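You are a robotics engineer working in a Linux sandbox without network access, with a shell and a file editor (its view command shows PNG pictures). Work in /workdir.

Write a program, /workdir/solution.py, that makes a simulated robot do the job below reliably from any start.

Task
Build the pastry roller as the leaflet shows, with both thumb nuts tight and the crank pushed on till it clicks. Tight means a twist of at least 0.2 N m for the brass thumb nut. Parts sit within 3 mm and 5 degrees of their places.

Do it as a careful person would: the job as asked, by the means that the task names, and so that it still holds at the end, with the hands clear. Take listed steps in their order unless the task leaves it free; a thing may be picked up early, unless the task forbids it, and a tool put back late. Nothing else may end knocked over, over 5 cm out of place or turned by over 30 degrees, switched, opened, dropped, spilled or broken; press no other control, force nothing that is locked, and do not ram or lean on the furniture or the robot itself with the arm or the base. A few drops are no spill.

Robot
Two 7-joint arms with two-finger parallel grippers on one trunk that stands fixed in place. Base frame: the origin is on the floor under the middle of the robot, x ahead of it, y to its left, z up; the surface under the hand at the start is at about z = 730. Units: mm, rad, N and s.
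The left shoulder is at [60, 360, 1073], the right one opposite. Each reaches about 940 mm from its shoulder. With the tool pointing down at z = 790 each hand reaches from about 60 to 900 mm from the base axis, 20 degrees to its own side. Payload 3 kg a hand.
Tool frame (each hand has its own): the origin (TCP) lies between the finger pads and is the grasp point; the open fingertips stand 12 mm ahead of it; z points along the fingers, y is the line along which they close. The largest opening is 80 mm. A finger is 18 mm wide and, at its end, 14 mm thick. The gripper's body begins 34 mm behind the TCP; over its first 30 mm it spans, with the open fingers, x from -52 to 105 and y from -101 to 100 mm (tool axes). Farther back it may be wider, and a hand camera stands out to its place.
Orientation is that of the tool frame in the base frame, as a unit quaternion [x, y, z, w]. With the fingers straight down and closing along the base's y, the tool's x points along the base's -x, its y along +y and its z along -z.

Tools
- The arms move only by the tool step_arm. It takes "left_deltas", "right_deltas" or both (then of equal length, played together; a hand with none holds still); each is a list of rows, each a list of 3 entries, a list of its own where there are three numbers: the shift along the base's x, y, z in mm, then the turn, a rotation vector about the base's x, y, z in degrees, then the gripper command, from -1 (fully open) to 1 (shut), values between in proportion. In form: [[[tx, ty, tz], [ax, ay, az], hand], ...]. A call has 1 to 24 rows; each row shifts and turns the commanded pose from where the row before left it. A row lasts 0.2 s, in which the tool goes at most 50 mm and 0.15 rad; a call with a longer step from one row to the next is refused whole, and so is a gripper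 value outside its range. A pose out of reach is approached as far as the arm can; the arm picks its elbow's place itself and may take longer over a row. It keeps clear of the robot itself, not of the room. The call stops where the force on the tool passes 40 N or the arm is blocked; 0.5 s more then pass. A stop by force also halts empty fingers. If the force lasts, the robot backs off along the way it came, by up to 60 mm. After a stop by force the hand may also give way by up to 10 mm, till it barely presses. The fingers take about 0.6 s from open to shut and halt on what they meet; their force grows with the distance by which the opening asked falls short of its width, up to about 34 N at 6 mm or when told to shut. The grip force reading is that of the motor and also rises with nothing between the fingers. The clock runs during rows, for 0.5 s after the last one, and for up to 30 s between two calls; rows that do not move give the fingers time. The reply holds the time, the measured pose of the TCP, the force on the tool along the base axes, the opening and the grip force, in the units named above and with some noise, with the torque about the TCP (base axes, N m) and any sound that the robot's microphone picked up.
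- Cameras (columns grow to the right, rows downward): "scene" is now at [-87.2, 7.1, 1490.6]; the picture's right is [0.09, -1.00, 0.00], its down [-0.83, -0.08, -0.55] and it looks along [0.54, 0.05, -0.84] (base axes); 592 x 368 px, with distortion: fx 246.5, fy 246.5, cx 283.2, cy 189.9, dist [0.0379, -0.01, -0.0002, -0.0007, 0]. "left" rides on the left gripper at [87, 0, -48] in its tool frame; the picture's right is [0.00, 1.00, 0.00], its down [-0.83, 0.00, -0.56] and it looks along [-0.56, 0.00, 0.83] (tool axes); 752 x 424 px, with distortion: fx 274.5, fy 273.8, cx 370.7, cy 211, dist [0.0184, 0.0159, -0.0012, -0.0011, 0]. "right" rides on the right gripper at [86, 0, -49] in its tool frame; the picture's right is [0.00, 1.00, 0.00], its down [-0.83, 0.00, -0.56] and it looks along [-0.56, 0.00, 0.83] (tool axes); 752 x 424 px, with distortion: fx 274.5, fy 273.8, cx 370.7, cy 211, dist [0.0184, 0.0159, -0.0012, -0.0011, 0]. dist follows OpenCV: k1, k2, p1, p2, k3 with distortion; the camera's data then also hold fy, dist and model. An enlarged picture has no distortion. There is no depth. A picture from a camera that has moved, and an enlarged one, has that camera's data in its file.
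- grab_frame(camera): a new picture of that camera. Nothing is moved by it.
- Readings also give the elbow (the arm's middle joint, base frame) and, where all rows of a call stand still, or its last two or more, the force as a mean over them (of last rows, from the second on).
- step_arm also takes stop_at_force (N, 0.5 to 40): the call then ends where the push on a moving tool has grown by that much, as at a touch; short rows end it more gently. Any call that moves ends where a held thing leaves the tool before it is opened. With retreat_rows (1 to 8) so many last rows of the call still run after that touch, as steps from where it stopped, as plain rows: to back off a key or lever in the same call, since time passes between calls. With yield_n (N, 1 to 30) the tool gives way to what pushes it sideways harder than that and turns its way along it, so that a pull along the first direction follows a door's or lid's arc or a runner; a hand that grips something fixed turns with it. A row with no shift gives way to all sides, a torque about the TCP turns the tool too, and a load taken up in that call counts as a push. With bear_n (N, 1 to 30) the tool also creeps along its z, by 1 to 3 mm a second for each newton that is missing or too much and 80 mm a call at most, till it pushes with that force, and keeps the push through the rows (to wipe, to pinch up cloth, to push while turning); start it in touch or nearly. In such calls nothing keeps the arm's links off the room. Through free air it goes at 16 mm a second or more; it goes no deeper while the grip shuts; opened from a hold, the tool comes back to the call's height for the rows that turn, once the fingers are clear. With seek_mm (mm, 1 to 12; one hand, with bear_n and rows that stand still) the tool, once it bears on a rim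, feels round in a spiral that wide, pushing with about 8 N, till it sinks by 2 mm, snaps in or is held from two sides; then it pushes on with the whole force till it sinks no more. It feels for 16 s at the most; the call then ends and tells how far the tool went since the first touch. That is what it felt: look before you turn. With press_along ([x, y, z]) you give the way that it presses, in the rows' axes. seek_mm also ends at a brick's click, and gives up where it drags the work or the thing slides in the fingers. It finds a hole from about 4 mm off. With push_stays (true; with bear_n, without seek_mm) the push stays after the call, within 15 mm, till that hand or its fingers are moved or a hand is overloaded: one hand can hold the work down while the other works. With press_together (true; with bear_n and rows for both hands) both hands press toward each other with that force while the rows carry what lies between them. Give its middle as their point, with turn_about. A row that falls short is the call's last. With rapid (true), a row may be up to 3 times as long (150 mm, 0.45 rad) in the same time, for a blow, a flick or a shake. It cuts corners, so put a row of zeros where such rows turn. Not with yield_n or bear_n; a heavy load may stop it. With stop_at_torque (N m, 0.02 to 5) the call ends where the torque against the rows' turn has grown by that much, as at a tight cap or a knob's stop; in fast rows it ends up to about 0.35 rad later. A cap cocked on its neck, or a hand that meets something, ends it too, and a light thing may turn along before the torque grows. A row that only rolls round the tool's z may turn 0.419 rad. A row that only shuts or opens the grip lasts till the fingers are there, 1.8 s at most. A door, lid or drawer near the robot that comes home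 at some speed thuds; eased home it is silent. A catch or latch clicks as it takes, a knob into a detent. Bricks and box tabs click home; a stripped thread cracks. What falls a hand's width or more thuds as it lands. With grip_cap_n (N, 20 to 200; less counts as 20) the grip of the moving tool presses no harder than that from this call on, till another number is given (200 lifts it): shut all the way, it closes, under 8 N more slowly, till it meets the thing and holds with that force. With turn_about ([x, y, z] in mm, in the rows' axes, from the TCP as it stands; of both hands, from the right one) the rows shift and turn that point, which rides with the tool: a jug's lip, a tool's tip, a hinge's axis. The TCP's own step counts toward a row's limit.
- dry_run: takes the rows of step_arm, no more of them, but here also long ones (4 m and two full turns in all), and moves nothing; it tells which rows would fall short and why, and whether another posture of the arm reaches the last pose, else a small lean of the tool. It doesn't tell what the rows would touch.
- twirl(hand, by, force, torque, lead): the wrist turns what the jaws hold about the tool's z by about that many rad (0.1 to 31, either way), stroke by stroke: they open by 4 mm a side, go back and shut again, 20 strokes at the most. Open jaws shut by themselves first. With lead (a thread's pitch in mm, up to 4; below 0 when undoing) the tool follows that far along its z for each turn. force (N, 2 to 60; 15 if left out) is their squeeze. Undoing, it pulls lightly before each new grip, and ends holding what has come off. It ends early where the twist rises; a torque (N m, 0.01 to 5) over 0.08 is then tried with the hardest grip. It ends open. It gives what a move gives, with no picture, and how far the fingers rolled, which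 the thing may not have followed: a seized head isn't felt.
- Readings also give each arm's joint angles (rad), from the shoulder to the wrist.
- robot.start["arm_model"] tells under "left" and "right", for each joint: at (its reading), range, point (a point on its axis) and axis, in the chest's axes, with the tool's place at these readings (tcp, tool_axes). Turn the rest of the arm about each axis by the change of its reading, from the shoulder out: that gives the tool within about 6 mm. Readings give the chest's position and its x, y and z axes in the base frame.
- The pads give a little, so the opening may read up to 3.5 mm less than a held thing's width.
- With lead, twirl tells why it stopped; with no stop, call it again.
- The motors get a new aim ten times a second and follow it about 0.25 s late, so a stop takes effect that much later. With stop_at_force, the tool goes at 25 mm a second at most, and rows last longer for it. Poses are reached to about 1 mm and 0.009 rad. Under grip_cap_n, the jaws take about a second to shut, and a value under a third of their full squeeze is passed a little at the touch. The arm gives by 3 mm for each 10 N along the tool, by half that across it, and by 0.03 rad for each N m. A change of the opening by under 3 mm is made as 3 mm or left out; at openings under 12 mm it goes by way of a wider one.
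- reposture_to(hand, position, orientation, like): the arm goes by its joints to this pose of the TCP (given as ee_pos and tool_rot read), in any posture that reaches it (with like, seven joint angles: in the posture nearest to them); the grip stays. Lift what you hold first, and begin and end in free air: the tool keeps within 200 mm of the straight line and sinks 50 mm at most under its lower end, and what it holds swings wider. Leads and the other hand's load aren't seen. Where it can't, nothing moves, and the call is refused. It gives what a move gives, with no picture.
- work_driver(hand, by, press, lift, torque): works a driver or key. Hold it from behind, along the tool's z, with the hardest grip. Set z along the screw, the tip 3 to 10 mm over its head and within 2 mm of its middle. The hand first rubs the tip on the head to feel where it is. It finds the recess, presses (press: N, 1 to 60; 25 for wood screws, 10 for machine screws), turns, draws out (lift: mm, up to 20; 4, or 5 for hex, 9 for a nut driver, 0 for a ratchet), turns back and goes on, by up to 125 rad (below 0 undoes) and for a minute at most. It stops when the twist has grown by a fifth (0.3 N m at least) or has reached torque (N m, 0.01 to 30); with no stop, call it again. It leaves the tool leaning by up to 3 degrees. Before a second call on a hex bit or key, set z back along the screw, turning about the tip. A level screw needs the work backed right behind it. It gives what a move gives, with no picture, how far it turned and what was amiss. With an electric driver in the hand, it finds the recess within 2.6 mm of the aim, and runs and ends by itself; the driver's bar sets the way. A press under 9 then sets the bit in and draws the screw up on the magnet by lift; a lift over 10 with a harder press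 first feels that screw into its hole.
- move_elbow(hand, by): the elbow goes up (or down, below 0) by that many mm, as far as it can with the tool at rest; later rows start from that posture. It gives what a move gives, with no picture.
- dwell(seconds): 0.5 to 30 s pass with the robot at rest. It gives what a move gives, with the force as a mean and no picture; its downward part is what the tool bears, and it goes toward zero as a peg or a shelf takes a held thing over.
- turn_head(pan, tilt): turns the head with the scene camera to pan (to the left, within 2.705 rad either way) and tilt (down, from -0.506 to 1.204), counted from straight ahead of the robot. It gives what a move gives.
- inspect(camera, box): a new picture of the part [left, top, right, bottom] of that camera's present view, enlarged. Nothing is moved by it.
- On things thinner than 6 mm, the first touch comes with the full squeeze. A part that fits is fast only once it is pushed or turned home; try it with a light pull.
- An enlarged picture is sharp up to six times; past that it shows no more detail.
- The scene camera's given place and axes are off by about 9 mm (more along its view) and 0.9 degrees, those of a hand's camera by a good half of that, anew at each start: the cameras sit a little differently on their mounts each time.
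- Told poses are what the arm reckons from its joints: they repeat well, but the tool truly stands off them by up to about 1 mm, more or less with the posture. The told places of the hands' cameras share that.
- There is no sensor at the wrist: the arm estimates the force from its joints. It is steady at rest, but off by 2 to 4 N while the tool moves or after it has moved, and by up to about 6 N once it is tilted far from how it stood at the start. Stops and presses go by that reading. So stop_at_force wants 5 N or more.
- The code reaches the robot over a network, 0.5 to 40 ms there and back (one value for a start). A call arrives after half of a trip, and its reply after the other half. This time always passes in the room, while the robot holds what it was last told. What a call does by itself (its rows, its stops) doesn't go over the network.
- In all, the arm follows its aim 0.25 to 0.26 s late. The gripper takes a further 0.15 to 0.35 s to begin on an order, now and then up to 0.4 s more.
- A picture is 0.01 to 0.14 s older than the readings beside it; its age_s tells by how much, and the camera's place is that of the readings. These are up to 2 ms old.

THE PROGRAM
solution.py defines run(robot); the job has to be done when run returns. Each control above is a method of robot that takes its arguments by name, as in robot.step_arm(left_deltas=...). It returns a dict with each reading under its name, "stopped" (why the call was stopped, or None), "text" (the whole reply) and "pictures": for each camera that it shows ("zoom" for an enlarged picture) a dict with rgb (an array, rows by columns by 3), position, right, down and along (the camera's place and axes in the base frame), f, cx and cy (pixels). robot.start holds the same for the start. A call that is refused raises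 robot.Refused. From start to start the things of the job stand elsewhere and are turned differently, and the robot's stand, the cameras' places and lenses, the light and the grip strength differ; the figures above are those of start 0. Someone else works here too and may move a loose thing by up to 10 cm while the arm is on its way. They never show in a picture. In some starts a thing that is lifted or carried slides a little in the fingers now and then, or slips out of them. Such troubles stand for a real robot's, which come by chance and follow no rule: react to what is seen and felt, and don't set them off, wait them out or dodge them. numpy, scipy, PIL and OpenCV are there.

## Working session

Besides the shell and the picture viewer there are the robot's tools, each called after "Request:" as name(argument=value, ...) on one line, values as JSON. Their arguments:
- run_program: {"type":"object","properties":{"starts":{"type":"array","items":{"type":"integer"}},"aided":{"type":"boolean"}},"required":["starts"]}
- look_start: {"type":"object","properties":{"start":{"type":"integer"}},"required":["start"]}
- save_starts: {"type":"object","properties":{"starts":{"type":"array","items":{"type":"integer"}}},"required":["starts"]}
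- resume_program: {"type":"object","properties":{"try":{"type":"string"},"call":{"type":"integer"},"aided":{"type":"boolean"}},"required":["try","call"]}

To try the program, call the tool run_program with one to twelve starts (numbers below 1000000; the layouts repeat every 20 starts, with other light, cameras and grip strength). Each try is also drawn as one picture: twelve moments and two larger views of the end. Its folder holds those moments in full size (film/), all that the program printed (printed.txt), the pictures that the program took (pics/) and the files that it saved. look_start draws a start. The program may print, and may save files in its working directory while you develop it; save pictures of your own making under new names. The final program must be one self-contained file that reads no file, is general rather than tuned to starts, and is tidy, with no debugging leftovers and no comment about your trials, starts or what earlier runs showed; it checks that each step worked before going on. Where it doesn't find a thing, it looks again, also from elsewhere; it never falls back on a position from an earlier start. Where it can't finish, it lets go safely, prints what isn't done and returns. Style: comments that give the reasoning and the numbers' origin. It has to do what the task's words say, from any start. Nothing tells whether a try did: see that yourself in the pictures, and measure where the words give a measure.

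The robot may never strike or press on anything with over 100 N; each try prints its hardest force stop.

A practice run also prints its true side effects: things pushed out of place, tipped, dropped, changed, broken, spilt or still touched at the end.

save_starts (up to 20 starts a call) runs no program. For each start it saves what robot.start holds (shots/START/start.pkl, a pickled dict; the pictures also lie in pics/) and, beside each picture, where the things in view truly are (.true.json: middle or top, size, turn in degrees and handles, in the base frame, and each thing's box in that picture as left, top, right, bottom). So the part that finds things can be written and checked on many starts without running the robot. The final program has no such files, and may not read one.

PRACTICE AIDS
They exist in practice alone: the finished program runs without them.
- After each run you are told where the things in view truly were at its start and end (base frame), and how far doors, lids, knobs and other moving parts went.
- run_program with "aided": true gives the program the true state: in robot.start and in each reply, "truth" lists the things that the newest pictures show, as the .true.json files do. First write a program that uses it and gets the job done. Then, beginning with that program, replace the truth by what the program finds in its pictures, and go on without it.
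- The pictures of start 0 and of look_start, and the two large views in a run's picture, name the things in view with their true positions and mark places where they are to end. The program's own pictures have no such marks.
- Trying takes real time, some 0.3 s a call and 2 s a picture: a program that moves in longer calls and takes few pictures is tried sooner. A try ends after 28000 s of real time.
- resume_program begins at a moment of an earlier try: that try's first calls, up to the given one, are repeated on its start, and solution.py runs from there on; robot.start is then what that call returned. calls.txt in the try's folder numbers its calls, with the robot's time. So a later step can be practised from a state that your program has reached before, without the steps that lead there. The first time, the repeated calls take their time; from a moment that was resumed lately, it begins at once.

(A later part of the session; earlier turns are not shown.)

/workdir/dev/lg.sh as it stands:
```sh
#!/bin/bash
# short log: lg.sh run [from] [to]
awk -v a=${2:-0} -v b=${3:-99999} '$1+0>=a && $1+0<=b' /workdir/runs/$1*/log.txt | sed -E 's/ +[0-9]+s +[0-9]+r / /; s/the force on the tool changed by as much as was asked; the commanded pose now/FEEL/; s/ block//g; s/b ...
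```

```bash
cd /workdir; cat /tmp/o1 | cut -c1-1800; W=170 bash dev/lg.sh 034_start123 | awk '/ckpt steel/{f=1} f' | grep -v " press " | head -24; echo ....; W=170 bash dev/lg.sh 034_start123 | awk '/ckpt crank/{f=1} f' | grep -v " press " | head -30; W=420 bash dev/lg.sh 034_start123 | grep survey | head -2
```

```text
start 100 stuck {} rough {} slowest 0s

moved 20 2 black [96, -99]>[-162, 17]; 10 white [86, -4]>[-65, -231]; 11 black [68, -135]>[54, -182]; 15 black [-87, -94]>[-138, -58]; 15 thumb [136, -43]>[-80, -253]; 16 black [120, -81]>[-90, -207]; 18 thumb [97, -15]>[-179, -132]; 20 thumb [113, -65]>[-179, -12]; 22 white [113, -29]>[-112, -206]; 22 white [118, -98]>[-158, 40]; 27 black [119, -60]>[-114, -207]; 31 thumb [115, -43]>[20, -302]; 45 white [97, -28]>[5, -206]; 46 thumb [96, -28]>[94, -181]; 55 white [100, -33]>[-158, -231]; 57 thumb [100, -26]>[119, -157]; 59 black [-29, -165]>[-162, -58]; 85 black [-8, -130]>[-162, -33]; 89 black [91, -13]>[30, -182]; 93 thumb [121, -46]>[-179, -132]
 219 == ckpt steel roller
 219 plan steel roller [470.6 312.9 758.1] left w 40 lean 0 cost 1.6 -> steel roller
 224 locate steel roller [470.8 312.8 758.4] tilt 0 edges 0.52 [222, 224]
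 224 plan steel roller [470.8 312.8 758.4] left w 40 lean 0 cost 1.6 -> steel roller
 232 taken w 39.4 look edges 0.50 
 236 load [2.4 -0.3 0.5] [0. -0.2 -0.1] edges 0.57 fits 1 w 39.4
 237 base [-0.4 2.5 -0.1] [0.1 0. -0.2] edges 0.62
 243 load [-0.1 0.1 0.1] [-0. -0. 0.2] edges 0.56 fits 1 w 39.4
 243 slide_in True miss [0.6 1.4 0.3] F [-1.2 0.7 2.1]
 246 sought steel roller [0.9 0.5 0.6] edges 0.46 [246] 
 246 == ckpt black
 246 plan black [294.4 -96.9 751.1] left w 18 lean 0 cost 1.3 -> right black cover
 253 locate black [294. -94.1 751.1] tilt 0 edges 0.79 [249, 253]
 253 plan black [294. -94.1 751.1] left w 18 lean 0 cost 1.3 -> right black cover
 263 taken w 17.7 look edges 0.88 
 266 load [-0.9 -0.6 0.6] [-0.4 0.2 -0.4] edges 0.75 fits 1 w 17.7
 267 base [0.4 -0.1 -0.1] [0. -0.1 0.1] edges 0.54
 269 * step_arm left stopped in row 14 (left hand): FEEL l [475.1 -13.7 894.6] [0.2 -1.1 0.4] 
 270 * step_arm left stopped in row 4 (left hand): it sank and bears again, or is held from two sides; the commanded pose is now th [474.3 -13.2 855.4] [-0.2 -0.2 2.2] 
 272 load [-0.2 -0.1 0.5] [0.3 1.4 0.2] edges 0.66 fits 1 w 17.7
 272 slide_in True miss [10.9 1.6 1.6] F [0. -0.1 0.2]
 275 sought right black [-0.1 0.6 0.8] edges 0.81 [275] 
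 275 == ckpt black
 275 plan black [495.1 -99.6 751.] right w 18 lean 10 cost 2.0 -> left black cover
....
 415 == ckpt crank
 415 plan crank [343.6 -260.2 749.3] right w 7 lean 30 cost 8.2 -> crank
 420 locate crank [344.5 -259.8 749.] tilt 0 edges 0.60 [417, 420]
 420 plan crank [344.5 -259.8 749.] right w 7 lean 30 cost 8.3 -> crank
 426 * step_arm right stopped in row 12 (right hand): FEEL [374.7 -281.2 759.9] [0.9 -0.5 0.4] 
 428 !! TROUBLE in take the fingers met something beside the crank
 431 == ckpt crank
 431 plan crank [344.5 -259.8 749.] right w 7 lean 30 cost 12.3 -> crank
 436 locate crank [455. -241.4 749.] tilt 180 edges 0.07 [433, 436]
 436 !! TROUBLE in examine the crank isn't seen clearly where it was
 438 == ckpt crank
 477 base [-0.9 2.6 0.1] [-0.1 0. -0.1] edges 0.70
 477 survey crank [414 -241 749]
 477 plan crank [414.2 -241.3 749.1] right w 7 lean 30 cost 10.6 -> crank
 481 locate crank [413.7 -241.7 749.4] tilt 0 edges 0.59 [479, 481]
 481 plan crank [413.7 -241.7 749.4] right w 7 lean 30 cost 10.5 -> crank
 490 taken w 6.3 look edges 0.63 
 496 load [2.4 0.1 -0.4] [0.2 0.2 0.9] edges 0.44 fits 3 w 6.3
 497 base [0.9 -2.6 -0.3] [0.3 0.1 0.1] edges 0.61
 499 slide_in True miss [3.5 0.4 0.2] F [-0.9 -0.3 1.5]
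 528 * step_arm left stopped in row 1 (left hand): the force on the tool passed its limit at 43 N (the readings are from after the [477.9 163.6 832.3] [0.3 4.2 0.2] 
 537 plan crank [520.3 -221.3 749.] right w 7 lean 30 cost 12.5 -> crank
 537 aside to [520.3 -221.3 748.9] up [0.2 0. 1.]
 543 laid [520.6 -220.7 749.]
 543 == ckpt crank
 543 plan crank [520.6 -220.7 749.] right w 7 lean 30 cost 12.5 -> crank
 549 locate crank [522.3 -222.5 749.] tilt 0 edges 0.53 [546, 549]
 549 plan crank [522.3 -222.5 749.] right w 7 lean 30 cost 12.5 -> crank
 558 taken w 6.6 look edges 0.65 
 564 load [0.2 0.2 -1.5] [0.9 -0. 0.8] edges 0.45 fits 3 w 6.6
 73 survey wooden [561 313 758]; steel [471 313 758]; top pl [317 295 738]; crank [344 -260 749]; bronze [382 31 752]; bronze [562 -102 752]; white [375 136 759]; white [273 -36 758] tilt 12; black [294 -97 751]; black [495 -100 751]; thumb [575 -318 748]; thumb [603 -259 748]
 477 survey crank [414 -241 749]
```

```bash
cd /workdir; for f in runs/034*/log.txt; do echo "$f" | cut -c6-18 | tr '\n' ' '; grep "sought crank" $f | sed -E 's/.*hangs (.*)/\1/' | tr '\n' ' '; grep -c "SHUT" $f; done; grep -h "SHUT\|ROUGH" runs/034*/log.txt | cut -c1-160
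```

```text
034_start119/ 3.5 3.5 3.8 3.6 3.7 3.7 3.5 3.5 3.6 3.6 3.6 3.7 3.4 3.4 2.8 2.2 0
034_start120/ 3.7 3.5 3.9 3.9 3.8 3.7 3.4 3.2 3.5 3.1 2.1 1
034_start121/ 151.9 4.6 4.2 4.3 4.2 4.1 4.4 4.4 4.3 4.2 4.3 4.1 4.1 4.1 4.2 3.9 3.8 3.9 3.7 3.9 3.8 3.9 3.9 3.8 3.3 3.5 2.8 2.3 0
034_start122/ 4.6 4.6 4.6 4.7 4.6 4.7 4.5 4.6 4.5 4.5 4.6 4.5 4.3 4.4 4.2 3.9 3.7 3.2 3.1 3.1 2.3 1.9 0
034_start123/ 0
034_start124/ 155.2 155.2 3.3 3.2 3.3 3.3 3.4 3.6 3.2 3.0 2.5 2.5 2.2 2.5 3.1 3.1 2.6 2.2 0
034_start125/ 3.9 3.5 3.5 3.4 3.4 3.4 3.4 3.4 3.1 3.2 2.9 2.2 0
034_start134/ 67.0 13.6 2.1 1
  73    88s   230r SHUT IN thumb nut [529.3   4.1 748. ]
  69    79s   206r SHUT IN black cover block [ 523.1 -155.4  751. ]
```

```bash
cd /workdir; ls; wc -l src/*.py; cat src/80_job.py
```

```text
dev
pics
runs
shots
solution.py
src
start0
   207 src/10_geometry.py
   168 src/20_things.py
   207 src/30_fit.py
   211 src/40_find.py
   106 src/45_world.py
    75 src/50_arm.py
   320 src/60_hand.py
   259 src/70_plan.py
   449 src/80_job.py
  2002 total

# ---------------------------------------------------------------- the job


class Job:
    def __init__(self, robot):
        self.world, readings = World(), dict(robot.start)
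        self.hands = self.left, self.right = [Hand(robot, name, readings, self.world) for name in ("left", "right")]
        self.left.other, self.right.other = self.right, self.left
        self.groups, self.surveys = leaflet_steps(), 0

    def todo(self, kind=None):
        return [step for steps in self.groups for step in steps if not step.done and kind in (None, step.kind)]

    # ---- getting to know the bench

    def rise(self):
        """Up over the leaflet's top, which is at 995."""
        for hand in self.hands:
            hand.move(shifted(hand.aim, (-40, 0, 1110 - hand.aim[2, 3])), 45)

    def overview(self, x, y):
        views = []
        for hand in self.hands:
            for lean in (25, -5):
                hand.travel(hand.arm.solve(frame((x, y * hand.side, 1110), downward(0, lean))[None])[0][0])
                views.append(hand.picture())
        return views

    def get_bearings(self, x, y):
        """Find the furniture and the base, and on the base how each camera sits on its mount."""
        world = self.world
        views = self.overview(x, y)
        world.board = find_board(views)
        world.leaflet = find_leaflet(views, world.board)
        world.base = Thing(BASE, find_base(views), True)
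        world.things = [world.base]
        for hand in self.hands[::-1]:
            hand.mount[:] = np.eye(4)
            around = hand.views_of(world.base.skin, 8, (220, 340), (34, 20, 5, -10), 9, world.base)
            world.base.pose, edges = calibrate(BASE.shape, world.base.pose, around)
            if edges < SEEN:
                raise Trouble(f"the {hand.name} camera's pictures of the base don't agree")
        world.board = fit(BOARD, world.board, views, (12, 8, 5), FLAT)[0]
        world.leaflet = find_leaflet(views, world.board)

    def survey(self):
        """Find all loose parts anew; every other time from other places, which also reach the bench's far corners."""
        world, views = self.world, []
        xs, ys = (((-95, 105), (350, 150, -50, -250, -420)), ((-150, 10, 200), (480, 260, 50, -150, -340, -470)))[self.surveys % 2]
        self.surveys += 1
        for k, y in enumerate(ys):
            for x in xs[::1 if k % 2 else -1]:
                views += (self.left if y > 0 else self.right).view_down(carry(world.board, (x, y, 10)), 310, (125, 220))
        follow_base(best_views(views, world.base.place + 150 * Z) or views, world)
        world.things = [t for t in world.things if t.built]
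        find_parts(views, world, {kind: kind.count - sum(t.kind is kind for t in world.things) for kind in PARTS})

    def close_views(self, hand, points, kind, thing):
        """Two pictures, by this hand if it can get there, as the other one sees things some 2 mm off."""
        distance = 150 + kind.shape.radius
        return attempt(lambda looking, *how: looking.views_of(points, 2, *how, without=thing),
                       [(hand, (distance,)), (hand.other, (distance,)), (hand, (distance + 80,), (34, 10, -5, -20))])

    def examine(self, hand, thing):
        """A close look from two sides tells how the thing lies."""
        world, kind = self.world, thing.kind
        views = self.close_views(hand, thing.skin + np.sign(thing.skin - thing.place) * 12, thing.kind, thing)
        pose, edges = locate(kind, carry(thing.pose, kind.patch), 12, views, world, thing)
        # A thing that has been shifted still fits in part, so a poor fit is believed only the second time.
        again = any(np.linalg.norm(pose[:3, 3] - doubt) < 5 for doubt in world.doubts)
        if edges < (SEEN if again else kind.clear):
            world.doubts.append(pose[:3, 3])
            world.things.remove(thing)
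            raise Trouble(f"the {kind.name} isn't seen clearly where it was")
        thing.pose, thing.examined = pose, True

    # ---- taking and laying down

    def take(self, way):
        hand, thing, world = way.hand, way.thing, self.world
        hand.set_opening(way.opening)
        hand.travel(way.posture)
        # Someone may have moved it while the arm was on its way.
        pose, edges = fit(thing.kind.shape, thing.pose, [hand.picture(thing.skin)], (5, 3, 2, 1.5), FLAT, world.solids(thing))
        thing.examined = False
        if edges < 0.7 * thing.kind.clear or np.abs(carry(pose, thing.kind.shape.skin) - thing.skin).max() > 5:
            world.things.remove(thing)
            hand.shunned.append(way.posture)
            raise Trouble(f"the {thing.kind.name} doesn't lie as it did")
        tool = pose @ way.tool
        hand.correct(backed(tool, Way.BACK))
        above = hand.aim
        try:
            if hand.move(backed(above, -Way.BACK), 4, TOUCH):
                raise Trouble(f"the fingers met something beside the {thing.kind.name}")
            hand.set_opening(0)
            # The pads give, so the opening reads up to 3.5 mm short.
            if not -4.5 < hand.read("width") - way.grasp.width < 2:
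                raise Trouble(f"the fingers didn't shut on the {thing.kind.name} as planned")
        except Trouble:
            hand.shunned.append(way.posture)
            hand.set_opening(way.opening)
            hand.move(above, 10)
            raise
        world.things.remove(thing)
        hand.held, hand.grip = thing, inverse(way.grasp.pose)
        hand.move(above, 8)

    def fetch(self, things, early=False):
        """Take the one of these like things that is best to take, after a close look at it, and tell the way."""
        choose = lambda things: plan(self.hands, things, self.todo(things[0].kind), early)
        try:
            way = choose(things)
        except Trouble:
            thing = min(things, key=lambda t: t.examined)
            self.examine(self.left if thing.place[1] > 0 else self.right, thing)
            way = choose(things)
        if not way.thing.examined:
            self.examine(way.hand, way.thing)
            way = choose([way.thing])
        self.take(way)
        return way

    def let_go(self, hand, spare=12):
        thing, hand.held = hand.held, None
        thing.pose = hand.pose @ hand.grip
        hand.set_opening(hand.grasp.width + spare)
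        return thing

    def lay_down(self, hand):
        """Lay the held thing on a free spot, as near as can be to how it is built in."""
        pose, q = plan_aside(hand, self.todo(hand.held.kind)[0])
        hand.travel(q)
        above = hand.aim
        if hand.move(shifted(above, -31 * Z), 3, TOUCH) and (above - hand.pose)[2, 3] < 18:
            self.world.taken_spots.append(carry(pose, hand.held.kind.shape.skin))
            hand.move(above, 10)
            raise Trouble(f"something lies where the {hand.held.kind.name} was to be laid")
        thing = self.let_go(hand)
        thing.pose = laid_flat(thing.kind, thing.pose, self.world)
        self.world.things.append(thing)
        hand.move(above, 10)

    # ---- building in

    def slide_in(self, hand, step, place):
        """Line the part up by eye and bring it in as far as it and the hand go. Tell whether that is far enough."""
        world = self.world
        close = hand.look_at_load([carry(shifted(world.base.pose @ place, (step.hover - 20) * step.outward(world)), step.kind.shape.skin)])
        follow_base([close, hand.picture(world.base.skin)], world, [(step.kind.shape, hand.pose @ hand.grip)])
        here, hover = step.stages(world.base.pose @ place @ inverse(hand.grip), world)[:2]
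        if np.abs(gap_between(hand.pose, here) * np.repeat([1, 60], 3)).max() > 10:
            return False        # so large a change is planned anew
        if step.peek.any():
            hand.move(nudged(hand.aim, gap_between(hand.pose, hover)), 10)
        hand.correct(hover)
        depths, outward = np.arange(0, step.hover + 1.0), step.outward(world)
        free = np.cumprod(world.gap(shifted(hover, -depths[:, None] * outward), hand.grasp.width + step.spare) > Hand.ROOM)
        last = min(step.hover + 1 - free.sum(), step.let_go)
        still_out = lambda: step.miss(hand.pose @ hand.grip, world)[0]
        to_go = step.hover - last
        for _ in range(2):      # it may catch on a long rod, and again on a short one
            if not hand.move(shifted(hand.aim, -to_go * outward), 1.5, CAUGHT) or still_out() < step.let_go + 3:
                break
            # The holes have 0.6 mm of play, less than the pictures may be off.
            before = still_out()
            hand.seek(-outward)
            to_go = still_out() - last
            if to_go < 0:
                hand.move(shifted(hand.aim, -to_go * outward), 3)
            if still_out() < step.let_go + 3 or still_out() > before - 2:
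                break
        if step.kind is CRANK:      # the pads fix it along the shaft, and it gets that far only over the shaft
            return still_out() < step.let_go + 3
        # A part that catches on one side tips in the fingers before any force is felt.
        hand.look_at_load()
        out, aside, askew = step.miss(hand.pose @ hand.grip, world)
        return out < step.let_go + 3 and aside < 4 and askew < 5

    def seat(self, hand, step):
        world = self.world
        step.tried, world.clicked = hand, False
        # Seeking only shifts the part; what it can't mend is a wrong turn.
        for twist in (0, 0, 0.8, -0.8):
            k, place, q, _ = plan_seating(hand, step, [hand.grasp], [0])
            if k is None:
                break
            hand.travel(q)
            start = hand.aim
            try:
                if self.slide_in(hand, step, place @ frame(R=turn(Z, twist))):
                    self.click_on(step) if step.kind is CRANK else self.let_go(hand)
            except Trouble:
                hand.shunned.append(q)
                raise
            finally:
                self.withdraw(hand, step, start)
            if not hand.held:
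                return
        raise Trouble(f"the {step.name} doesn't go in as it is held")

    def withdraw(self, hand, step, start):
        """Go back the way the part came; only a crank that has clicked is let go, and left along the fingers."""
        if step.kind is CRANK and hand.held and self.world.clicked:
            self.let_go(hand, 6)
        if step.kind is CRANK and not hand.held:
            hand.move(backed(hand.aim, 60), 10)
        else:
            outward = step.outward(self.world)
            hand.move(shifted(hand.aim, max((start - hand.aim)[:3, 3] @ outward, 0) * outward), 10)

    def seen_in_place(self, hand, step):
        """The part's pose if it is in its place, or a nut on its rod, else None. A hand close by looks first from there."""
        world, points = self.world, step.region(self.world)
        # A nut waits on its thread's start, and the crank shares the roller's 2 mm of end play.
        most_out = {NUT: step.let_go + 5, CRANK: 4.5}.get(step.kind, 2.5)
        close_by = np.linalg.norm((hand.pose - world.base.pose @ step.places[0])[:3, 3]) < 170
        for near in (True, False) if close_by else (False,):
            pose, edges = step.sought([hand.picture(points)] if near else self.close_views(hand, points, step.kind, step.thing), world)
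            out, aside, askew = step.miss(pose, world)
            if edges > step.kind.clear * (1 if near else 0.9) and out < most_out and aside < 2.5 and askew < 4:
                return pose
        return None

    def confirm(self, hand, step):
        """Tell whether the part is seen in its place, and note it as built in. A nut and the crank have yet to be turned."""
        pose = self.seen_in_place(hand, step)
        if pose is not None:
            step.done = step.kind not in (NUT, CRANK)
            # The rods hold the other parts closer to their places than a picture tells.
            step.thing = Thing(step.kind, self.world.base.pose @ step.places[0] if step.done else pose, True)
            self.world.things.append(step.thing)
        return pose is not None

    def tighten(self, step):
        """Run the nut down its thread; the twist asked for is half as much again as tight."""
        world, nut = self.world, step.thing
        # 9 mm over the nut's middle the pads span its rim, and their tips pass over the short rod beside it.
        tools = np.array([frame(nut.place + 9 * Z, downward(yaw)) for yaw in range(0, 360, 20)])
        options = []
        for hand in self.hands:
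            q, cost = hand.straight([backed(tools, d) for d in (30, 0)], 38, nut)
            cost += np.abs(q[:, 6] - (hand.arm.low[6] + hand.arm.high[6]) / 2) + np.abs(q - hand.read("joint angles")).sum(1) / 4
            options.append((cost.min(), q[cost.argmin()], hand))
        cost, q, hand = min(options, key=lambda o: o[0])
        if cost == np.inf:
            raise Trouble(f"no hand can turn the {step.name}")
        hand.set_opening(38)
        hand.travel(q)
        tight = False
        try:
            for _ in range(7):
                nut.pose, edges = step.sought([hand.picture(nut.skin)], world)
                if edges < SEEN:
                    raise Trouble(f"the {step.name} isn't seen on its rod")
                if tight:
                    if step.miss(nut.pose, world)[0] > 2.5:
                        raise Trouble(f"the {step.name} is stuck above the plate")
                    return
                upright = frame(nut.place + 9 * Z, downward(heading(-hand.pose[:3, 0])))
                hand.move(upright, 5, TOUCH)
                hand.correct(upright)
                reply = hand.call("twirl", hand=hand.name, by=31, lead=1.25, torque=0.3)
                hand.aim, tight = hand.pose, "torque asked for" in (reply["stopped"] or "")
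            raise Trouble(f"the {step.name} doesn't get tight")
        finally:
            hand.move(backed(hand.aim, 30), 10)

    def click_on(self, step):
        """Push the crank home while the left hand's shut fingers back the roller's far end, so that the base isn't shoved."""
        left, right, inward = self.left, self.right, -step.outward(self.world)
        # Leaning out by 20 degrees, they meet the axle's end, 82.5 mm from the middle, with their tips' edge.
        edge = lambda out: frame((0, 82.5 + out, step.places[0, 2, 3]), downward(-90, -20))
        before, close = self.world.base.pose @ np.array([edge(25), edge(7)]) @ frame((9, 0, -12))
        right.stays = True
        try:
            right.move(shifted(right.aim, -2 * inward), 2)      # takes off what push is left from sliding it on
            q, cost = left.straight([before[None], close[None]], 0)
            if cost[0] == np.inf:
                raise Trouble("the left hand can't get at the steel roller's end")
            left.set_opening(0)
            left.travel(q[0])
            left.stays = True
            left.move(close, 5)
            self.press({right: inward, left: -inward})
        finally:
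            braced, left.stays, right.stays = left.stays, False, False
            if braced:
                left.move(shifted(left.aim, 20 * inward), 5)

    def press(self, ways):
        """Close in from both sides by small steps, each time with the hand that pushes less, till it clicks."""
        idle = {hand: hand.read("ft_force") @ way for hand, way in ways.items()}
        pushes = lambda: {hand: idle[hand] - hand.read("ft_force") @ way for hand, way in ways.items()}
        try:
            for _ in range(55):
                weaker = min(ways, key=pushes().get)
                if self.world.clicked or pushes()[weaker] > 36:     # the robot itself stops at 40 N
                    break
                weaker.move(shifted(weaker.aim, 0.8 * ways[weaker]))
        finally:
            for _ in range(14):
                stronger = max(ways, key=pushes().get)
                if pushes()[stronger] < 4:
                    break
                stronger.move(shifted(stronger.aim, -1.2 * ways[stronger]))

    def hang(self, step):
        """The leaflet shows the crank hanging straight down; the bearings' friction may hold it anywhere short of that."""
        for _ in range(5):
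            self.right.call("dwell", seconds=2)     # for its swinging to die down
            pose = self.seen_in_place(self.right, step)
            if pose is None:
                raise Trouble("the crank isn't seen on its shaft")
            step.thing.pose = pose
            x, _, z = self.world.base.pose[:3, :3].T @ pose[:3, 0]
            swing = math.degrees(math.atan2(x, -z))
            if abs(swing) < 2.5:
                return
            self.push_round(step, swing)
        raise Trouble("the crank doesn't come to hang straight")

    def push_round(self, step, swing):
        """Take the crank's handle from that many degrees off the plumb line round to it, with the side of the shut fingers."""
        hand, side = self.right, np.sign(swing)
        hub = self.world.base.pose @ frame(step.places[0, :3, 3])
        # They follow 25.5 mm behind the handle's axis, its radius and a finger's thickness, and lean away from the frame.
        # Their circle is 5.5 mm smaller than the handle's, so that the last touch is by the tip, below the finger's taper.
        path = [turn(Y, -degrees) @ (25.5 * side, -52, -48) for degrees in span(swing + 14 * side, 0, 15)]
        leaning = [downward(-90 * np.sign(lean), lean) for lean in (-40, -30, 40, 50, 58)]
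        stages = [np.array([hub @ frame(point, R) for R in leaning]) for point in path]
        q, cost = hand.straight([backed(stages[0], 50)] + stages, 0, step.thing)
        if cost.min() == np.inf:
            raise Trouble("the right hand can't get at the crank's handle")
        hand.set_opening(0)
        hand.travel(q[cost.argmin()])
        try:
            for tools in stages:
                if hand.move(tools[cost.argmin()], 3, TOUCH):
                    break
        finally:
            hand.move(backed(hand.aim, 50), 10)

    def turn_home(self, step):
        """Tighten a nut, or let the crank hang. Unless that is seen to have worked, the part is looked for anew."""
        try:
            (self.tighten if step.kind is NUT else self.hang)(step)
            step.done = True
        finally:
            if not step.done:
                self.world.things.remove(step.thing)
                step.thing = None

    # ---- the steps

    def advance(self, kind):
        """Do the next thing toward building in the parts of a kind."""
        world, steps = self.world, self.todo(kind)
        for step in steps:
            if step.thing:
                return self.turn_home(step)
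        if len(world.loose(kind)) < len(steps):
            self.survey()
        # One that slipped out over its place may have dropped right in; but a crank is on only if it has clicked.
        if world.clicked if kind is CRANK else len(world.loose(kind)) < len(steps):
            if any(self.confirm(step.tried, step) for step in steps if step.tried):
                world.things = [t for t in world.things if t.built or t.kind is not kind]       # the survey may have counted it as loose
                return
        if not world.loose(kind):
            raise Trouble(f"no {kind.name} was found")
        way = self.fetch(world.loose(kind))
        if not way.step:
            return self.lay_down(way.hand)
        self.seat(way.hand, way.step)
        if not self.confirm(way.hand, way.step):
            raise Trouble(f"the {way.step.name} isn't seen in its place")

    def make_room(self):
        """Lay aside the parts for later steps that the growing roller would shut in."""
        self.survey()
        for thing in self.world.loose():
            if thing.kind is not SEAT and gets_shut_in(self.hands, thing):
                self.lay_down(self.fetch([thing], early=True).hand)

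    def went_well(self, action, *arguments):
        """Do something, starting with empty hands. If it goes wrong, say why and get clear."""
        try:
            self.empty_hands()
            action(*arguments)
            return True
        except Trouble as why:
            print(f"Trying again: {why}.")
            self.get_clear()
            return False

    def empty_hands(self):
        for hand in self.hands:
            if hand.held:
                self.lay_down(hand)

    def get_clear(self):
        for hand in self.hands:
            hand.get_clear()

    def build(self):
        self.rise()
        attempt(self.get_bearings, ((450, 200), (400, 120), (520, 280)))
        for _ in range(4):
            if self.went_well(self.make_room):
                break
        for kind in (steps[0].kind for steps in self.groups):
            for _ in range(25):
                if self.todo(kind):
                    self.went_well(self.advance, kind)
            if self.todo(kind):
                return

    def finish(self):
        for _ in range(3):
            self.went_well(self.empty_hands)
        for hand in self.hands:
            if hand.held:       # there was no way to a free spot, so it is set down on whatever is under it
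                with contextlib.suppress(Trouble):
                    hand.move(shifted(hand.aim, (TABLE - hand.aim[2, 3]) * Z), 3, TOUCH)
                    self.let_go(hand)
                    hand.move(shifted(hand.aim, 40 * Z), 10)
        self.get_clear()
        todo = ", ".join(step.name for step in self.todo())
        print(f"Not done: {todo}." if todo else "The pastry roller is built.")


def attempt(action, variants):
    for arguments in variants:
        try:
            return action(*arguments)
        except Trouble as why:
            last = why
            print(f"Trying again: {why}.")
    raise last


def run(robot):
    job = Job(robot)
    try:
        job.build()
    except Trouble as why:
        print(f"Giving up: {why}.")
    job.finish()
```

```bash
cd /workdir; cat src/20_things.py src/30_fit.py
```

```text
# ---------------------------------------------------------------- the hand and the parts
# All sizes are in mm, measured on the things themselves unless the robot's data give them.

TABLE, BOARD_TOP = 730.0, 738.0


def hand_solids(opening):
    """The gripper in its tool frame, with the fingers this far apart."""
    fingers = [Box((-half, half), sorted(side * (opening / 2 + np.array(y))), z) for side in (-1, 1)
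               for half, y, z in ((9, (0, 14.5), (-6, 12)), (9, (6, 17.5), (-10, -6)), (10, (8, 21), (-15, -10)), (11, (9, 26), (-35, -15)))]
    return fingers + [Box((-19, 19), (-101, 101), (-55, -35)),      # the body's narrow front
                      Box((-32, 32), (-104, 104), (-130, -55)),     # its back, with the cable
                      Box((-53, -19), (-16, 16), (-88, -50)),       # a box on the side without the camera
                      Box((-88, -32), (-30, 30), (-160, -105)),     # the last link's handle, over that box
                      Box((32, 76), (-5, 5), (-102, -72)),          # the camera's boom
                      Box((72, 109), (-12.5, 12.5), (-89, -54))]    # the camera


def hand_probes(opening, load=None):
    """The hand's outermost points, and those of its load: a shape and its pose in the tool's frame."""
    return np.vstack([s.corners() for s in hand_solids(opening)] + ([carry(load[1], load[0].skin[::3])] if load else []))


class Grasp:
    """The tool's pose in a part's frame, the part's width there, and how little the grasp is liked."""

    def __init__(self, pose, width, cost):
        self.pose, self.width, self.cost = pose, width, cost


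def pinches(closing, width, centres, cost, turns, first=-Z):
    """Grasps that close along one line and come from directions turned about it, the camera on either side."""
    grasps = []
    for centre, degrees, side in itertools.product(np.array(centres, float), turns, (1, -1)):
        y, z = side * closing, turn(closing, degrees) @ first
        grasps.append(Grasp(frame(centre, np.column_stack([np.cross(y, z), y, z])), width, cost))
    return grasps


def all_round(closing, width, centres, cost, first=-Z):
    """Such grasps from every side, each with its grasp point in the half that the hand comes to first."""
    return [g for g in pinches(closing, width, centres, cost, range(0, 360, 10), first)
            if g.pose[:3, 3] @ g.pose[:3, 2] < 1]


class Kind:
    """A sort of thing.

    rests: the ways it can lie, as (its axis that then points up, its origin's height, the yaw
    after which it looks the same), the way it stands in the roller first.
    twins: the turns that leave it unchanged.
    patch: the point in it where its colour is.
    axis: the one about which it may be turned at will once it is built in.
    clear: the share of its edges that a close picture shows at the least; round and shiny parts show fewer.
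    """

    def __init__(self, name, colour, shape, rests, twins=(np.eye(3),), grasps=(), count=1, patch=(0, 0, 0), axis=None, clear=0.55):
        self.name, self.colour, self.shape, self.count = name, colour, shape, count
        self.patch, self.axis, self.clear = patch, axis, clear
        self.twins = np.array([frame(R=R) for R in twins])
        self.rests = [(frame(height * Z, Rotation.align_vectors([Z], [up])[0].as_matrix()), period)
                      for up, height, period in rests]
        self.grasps = [g for g in grasps if self.fits_in_hand(g)]

    def fits_in_hand(self, grasp):
        skin = carry(inverse(grasp.pose), self.shape.skin)
        return min(s.distance(skin).min() for s in hand_solids(grasp.width + 8)) > 0.5


def block(name, colour, height, notches):
    """An 18 x 58 bearing block with two holes for the rods; notches lists the faces (1: top) that have one."""
    h = height / 2
    cuts = [Cylinder(2, (0, y, 0), 4.7, (-h, h)) for y in (-20, 20)]
    cuts += [Cylinder(0, (0, 0, face * h), 6.5, (-9, 9)) for face in notches]
    marks = [line((-9, y, face * h), (9, y, face * h), 1) for face in notches for y in (-6.5, 6.5)]
    twins = [np.eye(3), turn(Z, 180)]
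    rests = [(Z, h, 180), (X, 9, 360), (Y, 29, 360), (-Z, h, 180)]
    if len(notches) == 2:
        twins += [turn(X, 180), turn(Y, 180)]
        rests = [(Z, h, 180), (X, 9, 180), (Y, 29, 180)]
    # A grasp point 4 mm inside gives 16 mm of pad; one 1 mm outside keeps a leaning finger off the table.
    levels = (4 - h, h - 4)
    grasps = (all_round(X, 18, [(0, 0, z) for z in levels], 0)
              + all_round(X, 18, [(0, y, z) for y in (-16, 16) for z in levels] + [(0, -25, 0), (0, 25, 0)], 2)
              + all_round(Y, 58, [(0, 0, z) for z in levels], 1)
              + all_round(Y, 58, [(x, 0, z) for x in (-10, 10) for z in (0, *levels)], 2)
              + all_round(Z, height, [(x, y, 0) for x in (-10, 10) for y in (-14, 14)], 3, X))
    return Kind(name, colour, Shape([Box((-9, 9), (-29, 29), (-h, h))], cuts, marks, 1.0), rests, twins, grasps, 2)


def roller(name, colour, shaft):
    """A roller along y; the steel one has a longer shaft toward -y, which takes the crank."""
    solids = [Cylinder(1, (0, 0, 0), 20, (-58, 58)), Cylinder(1, (0, 0, 0), 6, (60, 82.5)),
              Cylinder(1, (0, 0, 0), 6, (-87 if shaft else -82.5, -60))]
    solids += [Cylinder(1, (0, 0, 0), 5, (-103.5, -87))] * shaft
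    chamfers = [circle((0, y, 0), 1, 18, 1.5) for y in (-60, 60)]
    grasps = (pinches(X, 40, [(0, 0, 2)], 0, range(-30, 31, 10))
              + pinches(X, 40, [(0, y, 6) for y in (-45, -22, 0, 22, 45)], 3, range(-45, 46, 15)))
    twins = [np.eye(3)] + [turn(Z, 180)] * (not shaft)
    rests = [(Z, 20, 360 if shaft else 180)]
    return Kind(name, colour, Shape(solids, marks=chamfers, step=1.5), rests, twins, grasps, axis=Y, clear=0.4 if shaft else 0.48)


def top_plate():
    holes = [Cylinder(2, (x, y, 0), 4.7, (0, 5.5)) for x in (-20, 20) for y in (-70, 70)]
    shape = Shape([Box((-29, 29), (-81, 81), (0, 5.5)), Box((-6.5, 6.5), (-25.5, 25.5), (5.5, 24))], holes, step=1.5)
    grasps = pinches(X, 13, [(0, 0, 20), (0, 0, 23)], 0, range(-40, 41, 10))
    return Kind("top plate", "red", shape, [(Z, 0, 180)], [np.eye(3), turn(Z, 180)], grasps, clear=0.5)


def thumb_nut():
    body, collar = Cylinder(2, (0, 0, 0), 12.9, (-4, 10)), Cylinder(2, (0, 0, 0), 7, (-10, -4))
    shape = Shape([body, collar], marks=[body.rim(10, 1, 4.5), collar.rim(-10, 1, 4.5)], step=1.0)
    twins = [turn(Z, a) for a in range(0, 360, 15)]
    middle = all_round(Y, 25.5, [(0, 0, 8.5)], 0) + pinches(Y, 25.5, [(0, 0, 12)], 1, range(-30, 31, 10))
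    aside = all_round(Y, 25.5, [(x, 0, z) for x in (-6, 6) for z in (3, 8.5)] + [(0, 0, -8)], 1)
    aside += [g for g in all_round(Z, 20, [(-6, 0, 0), (6, 0, 0)], 2, X) if abs(g.pose[0, 2]) > 0.9]
    grasps = [Grasp(frame(R=R) @ g.pose, g.width, g.cost) for g in middle for R in twins[:12]]
    grasps += [Grasp(frame(R=R) @ g.pose, g.width, g.cost) for g in aside for R in twins[:12:2]]
    return Kind("thumb nut", "brass", shape, [(Z, 10, 1), (X, 12.9, 360), (-Z, 10, 1)], twins, grasps, 2, axis=Z)


def crank():
    """Its origin is the mouth of the bore, which opens toward +y."""
    hub = Cylinder(1, (0, 0, 0), 11, (-25, 0))
    solids = [hub, Box((8, 58.5), (-25, -18), (-6.7, 6.7)), Cylinder(1, (53.5, 0, 0), 11, (-62.6, -29))]
    shape = Shape(solids, marks=[hub.rim(0, 1, 7.5), circle((53.5, -66, 0), 1, 8, 1)], step=1.0)
    grasps = []
    for up in (1, -1):
        # Only a finger flat behind the arm bears the push onto the shaft; leaning, its tip reaches close to the hub.
        grasps += [g for g in pinches(Y, 7, [(28.5, -21.5, 6.3 * up)], 0, [30 * up], -up * Z) if g.pose[0, 0] * up > 0]
        grasps += pinches(X, 22, [(0, -7.5, 6.5 * up)], 1, range(-20, 21, 10), -up * Z)
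        grasps += pinches(Y, 7, [(27, -21.5, 7 * up)], 1, range(-20, 21, 10), -up * Z)
        grasps += pinches(X, 22, [(53.5, -42, 7 * up)], 2, range(-40, 41, 10), -up * Z)
    return Kind("crank", "dark", shape, [(Z, 11, 360), (-Z, 11, 360)], grasps=grasps, patch=(53.5, -46, 0), axis=Y, clear=0.43)


# Heights over the base's underside. The long rods, near left and far right, are the threaded ones.
BASE_TOP, SHORT_ROD, LONG_ROD = 16.0, 123.0, 137.0


def base():
    """Its white label lies on the side -x."""
    rods = [Cylinder(2, (x, y, 0), 3.9, (BASE_TOP, (LONG_ROD if x * y < 0 else SHORT_ROD) - 2.3))
            for x in (-20, 20) for y in (-70, 70)]
    marks = [rod.rim(rod.ends[1] + 2.3, 0.7, 2.7) for rod in rods]
    marks += [line((-42.6, -50, BASE_TOP), (-42.6, 50, BASE_TOP), 2)]
    marks += [line((-42.6, y, BASE_TOP), (-56, y, BASE_TOP), 2) for y in (-50, 50)]
    # The plate's edges are rounded, so its outline is that of a slightly lower box.
    return Kind("base", "red", Shape([Box((-58, 58), (-94.3, 94.3), (3, 14.5)), *rods], marks=marks), [(Z, 0, 360)])


SEAT = block("bronze seat block", "gold", 28, [1])
SPACER = block("white spacer block", "light", 41.5, [1, -1])
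COVER = block("black cover block", "dark", 26, [-1])
WOOD, STEEL = roller("wooden roller", "gold", False), roller("steel roller", "light", True)
PLATE, NUT, CRANK, BASE = top_plate(), thumb_nut(), crank(), base()
# The base less its red plate, which parts of other colours may have fallen on.
RODS_AND_LABEL = Shape([*BASE.shape.solids[1:], Box((-57, -42), (-51, 51), (BASE_TOP - 1, BASE_TOP))], step=20.0)
# The room that the finished roller takes up over the base, with 4 mm to spare.
FRAME = Kind("frame", None, Shape([Box((-33, 33), (-108, 87), (BASE_TOP, LONG_ROD + 4))], step=4.0), [])
PARTS = [WOOD, STEEL, PLATE, CRANK, SEAT, SPACER, COVER, NUT]

# The board's origin is the middle of its top. The leaflet is an A3 sheet that leans back on a stand;
# its origin is the middle of its lower edge, about level with the board's top.
BOARD = Shape([Box((-170, 170), (-400, 400), (TABLE - BOARD_TOP, 0))], step=8.0)
LEAFLET, LEAFLET_LEAN = Shape([Box((0, 0.5), (-210, 210), (0, 297))], step=6.0), turn(Y, 30)
# ---------------------------------------------------------------- pictures and edge fitting


EDGE = 0.6      # a step in square-root brightness that is half believed: some 13 grey levels at mid grey


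class View:
    """One undistorted picture, with the camera's pose as told and the mount that corrects it."""

    def __init__(self, picture, mount, blockers=()):
        self.rgb = picture["rgb"]
        self.f, self.centre = picture["f"], np.array([picture["cx"], picture["cy"]])
        axes = np.column_stack([picture["right"], picture["down"], picture["along"]])
        self.told = frame(picture["position"], Rotation.from_matrix(axes).as_matrix())
        self.mount, self.blockers = mount, list(blockers)
        self.size = np.array(self.rgb.shape[1::-1])

    @property
    def pose(self):
        return self.told @ self.mount

    def project(self, points):
        p = carry(inverse(self.pose), points)
        return self.centre + self.f * p[..., :2] / np.maximum(p[..., 2:], 1.0)

    def inside(self, uv, margin=2):
        return np.all((uv > margin) & (uv < self.size - 1 - margin), -1)

    def on_plane(self, uv, z):
        pose = self.pose
        uv = np.asarray(uv, float)
        ray = np.concatenate([(uv - self.centre) / self.f, np.ones_like(uv[..., :1])], -1) @ pose[:3, :3].T
        return pose[:3, 3] + ray * (z - pose[2, 3]) / np.minimum(ray[..., 2:], -1e-3)

    def scale(self, point):
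        """Pixels per mm at a point."""
        return self.f / max(carry(inverse(self.pose), point)[2], 1.0)

    def blurred(self, sigma):
        """Square-root brightness, which evens out the grain and shows the edges of dark parts, and the blur taken."""
        sigma = blur_step(sigma)
        return blurred(self, sigma), sigma

    def edge_field(self, sigma):
        return edge_field(self, blur_step(sigma))

    def hidden(self, points, others=()):
        return hidden_by(self.blockers + list(others), points, self.pose[:3, 3])

    def edges_of(self, shape, T, others=()):
        """The shape's visible edge points, their pixels and the edge's normals in the picture."""
        edges = shape.seen_from(carry(inverse(T), self.pose[:3, 3]))
        points = carry(T, edges[:, :3])
        uv = self.project(points)
        along = self.project(points + 0.1 * edges[:, 3:] @ T[:3, :3].T) - uv
        keep = self.inside(uv) & (np.linalg.norm(along, axis=1) > 0.02 * self.scale(T[:3, 3]))
        keep[keep] = ~self.hidden(points[keep], others)
        return points[keep], uv[keep], unit(along[keep])[:, ::-1] * [1, -1]


def blur_step(sigma):
    """Blurs come in steps, so that they can be used again."""
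    return 0.8 * 2 ** (max(0, round(2 * math.log2(max(sigma, 0.1) / 0.8))) / 2)


@functools.lru_cache(16)
def blurred(view, sigma):
    return cv2.GaussianBlur(np.sqrt(view.rgb.astype(np.float32) + 8), (0, 0), sigma)


@functools.lru_cache(8)
def edge_field(view, sigma):
    """Per pixel, the doubled direction of the edge there; its length goes toward 1 for a clear edge."""
    gy, gx = np.multiply(np.gradient(blurred(view, sigma), axis=(0, 1)), 2.5 * sigma)
    field = np.dstack([(gx * gx - gy * gy).sum(2), 2 * (gx * gy).sum(2)])
    field /= (gx * gx + gy * gy).sum(2, keepdims=True) + EDGE ** 2
    field = cv2.GaussianBlur(field, (0, 0), sigma)
    field[[0, -1]] = field[:, [0, -1]] = 0
    return field


def sample(image, uv):
    uv = uv.astype(np.float32)
    return cv2.remap(image, uv[..., 0], uv[..., 1], cv2.INTER_LINEAR, borderMode=cv2.BORDER_REPLICATE)


class Match:
    """For each visible edge point of a shape, the picture's edge within reach mm of it."""

    def __init__(self, view, shape, T, reach, others=()):
        points, uv, self.normal = view.edges_of(shape, T, others)
        self.view, self.local = view, carry(inverse(T), points)
        self.reach = max(reach * view.scale(T[:3, 3]), 2.0)
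        self.found, self.weight, self.miss = uv, np.zeros(len(uv)), np.zeros(len(uv))
        if not len(uv):
            return
        image, sigma = view.blurred(self.reach / 6)
        offsets = np.linspace(-1.25, 1.25, 31) * self.reach
        across = uv[:, None] + offsets[None, :, None] * self.normal[:, None]
        along = 1.5 * sigma * self.normal[:, None, ::-1] * [1, -1]
        rows = [sample(image, across + k * along) for k in (-1, 0, 1)]
        # Slopes are scaled to the height of the step behind them; change along the edge counts against it.
        slope = np.linalg.norm(np.gradient(sum(rows) / 3, offsets, axis=1), axis=2) * 2.5 * sigma
        askew = np.linalg.norm(rows[2] - rows[0], axis=2) / 3 * 2.5
        slope = np.maximum(slope - 0.5 * askew, 0)
        peak = (slope[:, 1:-1] >= slope[:, :-2]) & (slope[:, 1:-1] > slope[:, 2:])
        strength = slope[:, 1:-1] ** 2 / (slope[:, 1:-1] ** 2 + EDGE ** 2)
        merit = peak * strength * slope[:, 1:-1] ** 0.3 * np.exp(-(offsets[1:-1] / self.reach) ** 2)
        i, k = np.arange(len(uv)), merit.argmax(1) + 1
        a, b, c = slope[i, k - 1], slope[i, k], slope[i, k + 1]
        self.miss = offsets[k] + (offsets[1] - offsets[0]) * np.clip((a - c) / (2 * (a - 2 * b + c) - 1e-9), -1, 1)
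        self.found = uv + self.miss[:, None] * self.normal
        self.weight = (peak * strength)[i, k - 1]

    def support(self):
        """Per point, how well an edge of the picture lies right on it."""
        return self.weight * np.exp(-(2 * self.miss / self.reach) ** 2)

    def equations(self, T):
        """Weighted misses in mm, and their change with the thing's pose and with the camera's mount."""
        pose, f = self.view.pose, self.view.f
        points = carry(T, self.local)
        p = carry(inverse(pose), points)
        miss = ((self.found - self.view.centre - f * p[:, :2] / p[:, 2:]) * self.normal).sum(1)
        weight = np.sqrt(self.weight) / (1 + (3 * miss / self.reach) ** 2)
        g = np.column_stack([self.normal, -(self.normal * p[:, :2]).sum(1) / p[:, 2]]) * weight[:, None]
        world = g @ pose[:3, :3].T
        return (weight * miss * p[:, 2] / f, np.hstack([world, np.cross(points - T[:3, 3], world)]),
                -np.hstack([g, np.cross(p, g)]))


def nudged(T, step):
    return frame(T[:3, 3] + step[:3], spin(step[3:6]) @ T[:3, :3])


def gap_between(T, other):
    return np.r_[other[:3, 3] - T[:3, 3], rotvec(other[:3, :3] @ T[:3, :3].T)]


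def fit(shape, T, views, reaches, trust, others=(), axes=np.eye(3)):
    """Pull a pose onto the pictures' edges. trust is how far, in mm and degrees about the given
    axes, the first pose may be off. Returns the pose and the share of its edges that are there."""
    first = T
    # Neighbouring edge points err together, so each counts as if it were 1 mm off.
    hold = np.diag(1 / (np.array(trust) * np.repeat([1, np.pi / 180], 3))) @ np.kron(np.eye(2), axes.T)
    for reach in reaches:
        matches = [Match(view, shape, T, reach, others) for view in views]
        for _ in range(4):
            parts = [m.equations(T) for m in matches]
            J = np.vstack([p[1] for p in parts] + [hold])
            miss = np.concatenate([p[0] for p in parts] + [hold @ gap_between(T, first)])
            T = nudged(T, np.linalg.solve(J.T @ J, J.T @ miss))
    return T, support(shape, T, views, others)


def support(shape, T, views, others=(), reach=1.5):
    """The share of the edges that are there. Those of the worst direction count for half,
    as a long straight edge or a ribbed surface answers for one direction of any shape."""
    found, wanted = 0.0, 15.0
    for match in (Match(view, shape, T, reach, others) for view in views):
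        n, there = match.normal, match.support()
        worst = np.linalg.eigvals(np.linalg.solve(n.T @ n + 2 * np.eye(2), (n.T * there) @ n)).real.min()
        found += (there.sum() + worst * len(n)) / 2
        wanted += len(n)
    return found / wanted


def explained(shape, T, edges, views, others):
    """How many edge points a pose accounts for beyond the quarter that chance gives."""
    return (edges - 0.25) * sum(len(view.edges_of(shape, T, others)[0]) for view in views)


def search(shape, poses, radius, tolerance, views, others=()):
    """Slide each pose about on its level; return the shifted poses and how well each one's edges then fit."""
    steps = span(-radius, radius, 1.4 * tolerance)
    shifts = np.array([(x, y, 0) for x in steps for y in steps if math.hypot(x, y) <= 1.1 * radius])
    scores, counts = np.zeros((len(poses), len(shifts))), np.full(len(poses), 10.0)
    for view, (k, T) in itertools.product(views, enumerate(poses)):
        points, _, normal = view.edges_of(shape, T, others)
        if len(points):
            some = np.linspace(0, len(points) - 1, min(len(points), 90)).astype(int)
            nx, ny = normal[some].T
            field = view.edge_field(tolerance * view.scale(T[:3, 3]) / 2)
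            found = sample(field, view.project(points[some] + shifts[:, None]))
            scores[k] += found[..., 0] @ (nx * nx - ny * ny) + found[..., 1] @ (2 * nx * ny)
            counts[k] += len(some)
    return shifted(np.array(poses), shifts[scores.argmax(1)]), scores.max(1) / counts


def calibrate(shape, T, views):
    """Find a camera's mount, which its views share, along with the pose of a thing that stands on the board.

    The mount may be off by some 15 mm, too much to tell edges apart, so each view is first fitted alone.
    """
    mount = views[0].mount
    poses = [fit(shape, search(shape, [T], 25, 4, [view])[0][0], [view], (12, 8, 8, 5, 3), (20, 20, 20, 1, 1, 1))[0] for view in views]
    for reach in (8, 8, 5, 3, 2, 2, 1.5, 1, 1):
        matches = [Match(view, shape, pose, reach) for view, pose in zip(views, poses)]
        for _ in range(6):
            miss, by_pose, by_mount = (np.concatenate(p) for p in zip(*(m.equations(T) for m in matches)))
            # From above, a higher thing and a lower camera look much alike, so the thing's height is held.
            J = np.vstack([np.hstack([by_pose, by_mount]), 30 * np.eye(12)[2]])
            step = np.linalg.solve(J.T @ J + 1e-3 * np.eye(12), J.T @ np.r_[miss, 30 * (BOARD_TOP - T[2, 3])])
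            T = nudged(T, step[:6])
            mount[:] = mount @ frame(step[6:9], spin(step[9:]))
        poses = [T] * len(views)
    return T, np.quantile([support(shape, T, [view]) for view in views], 0.2)
```

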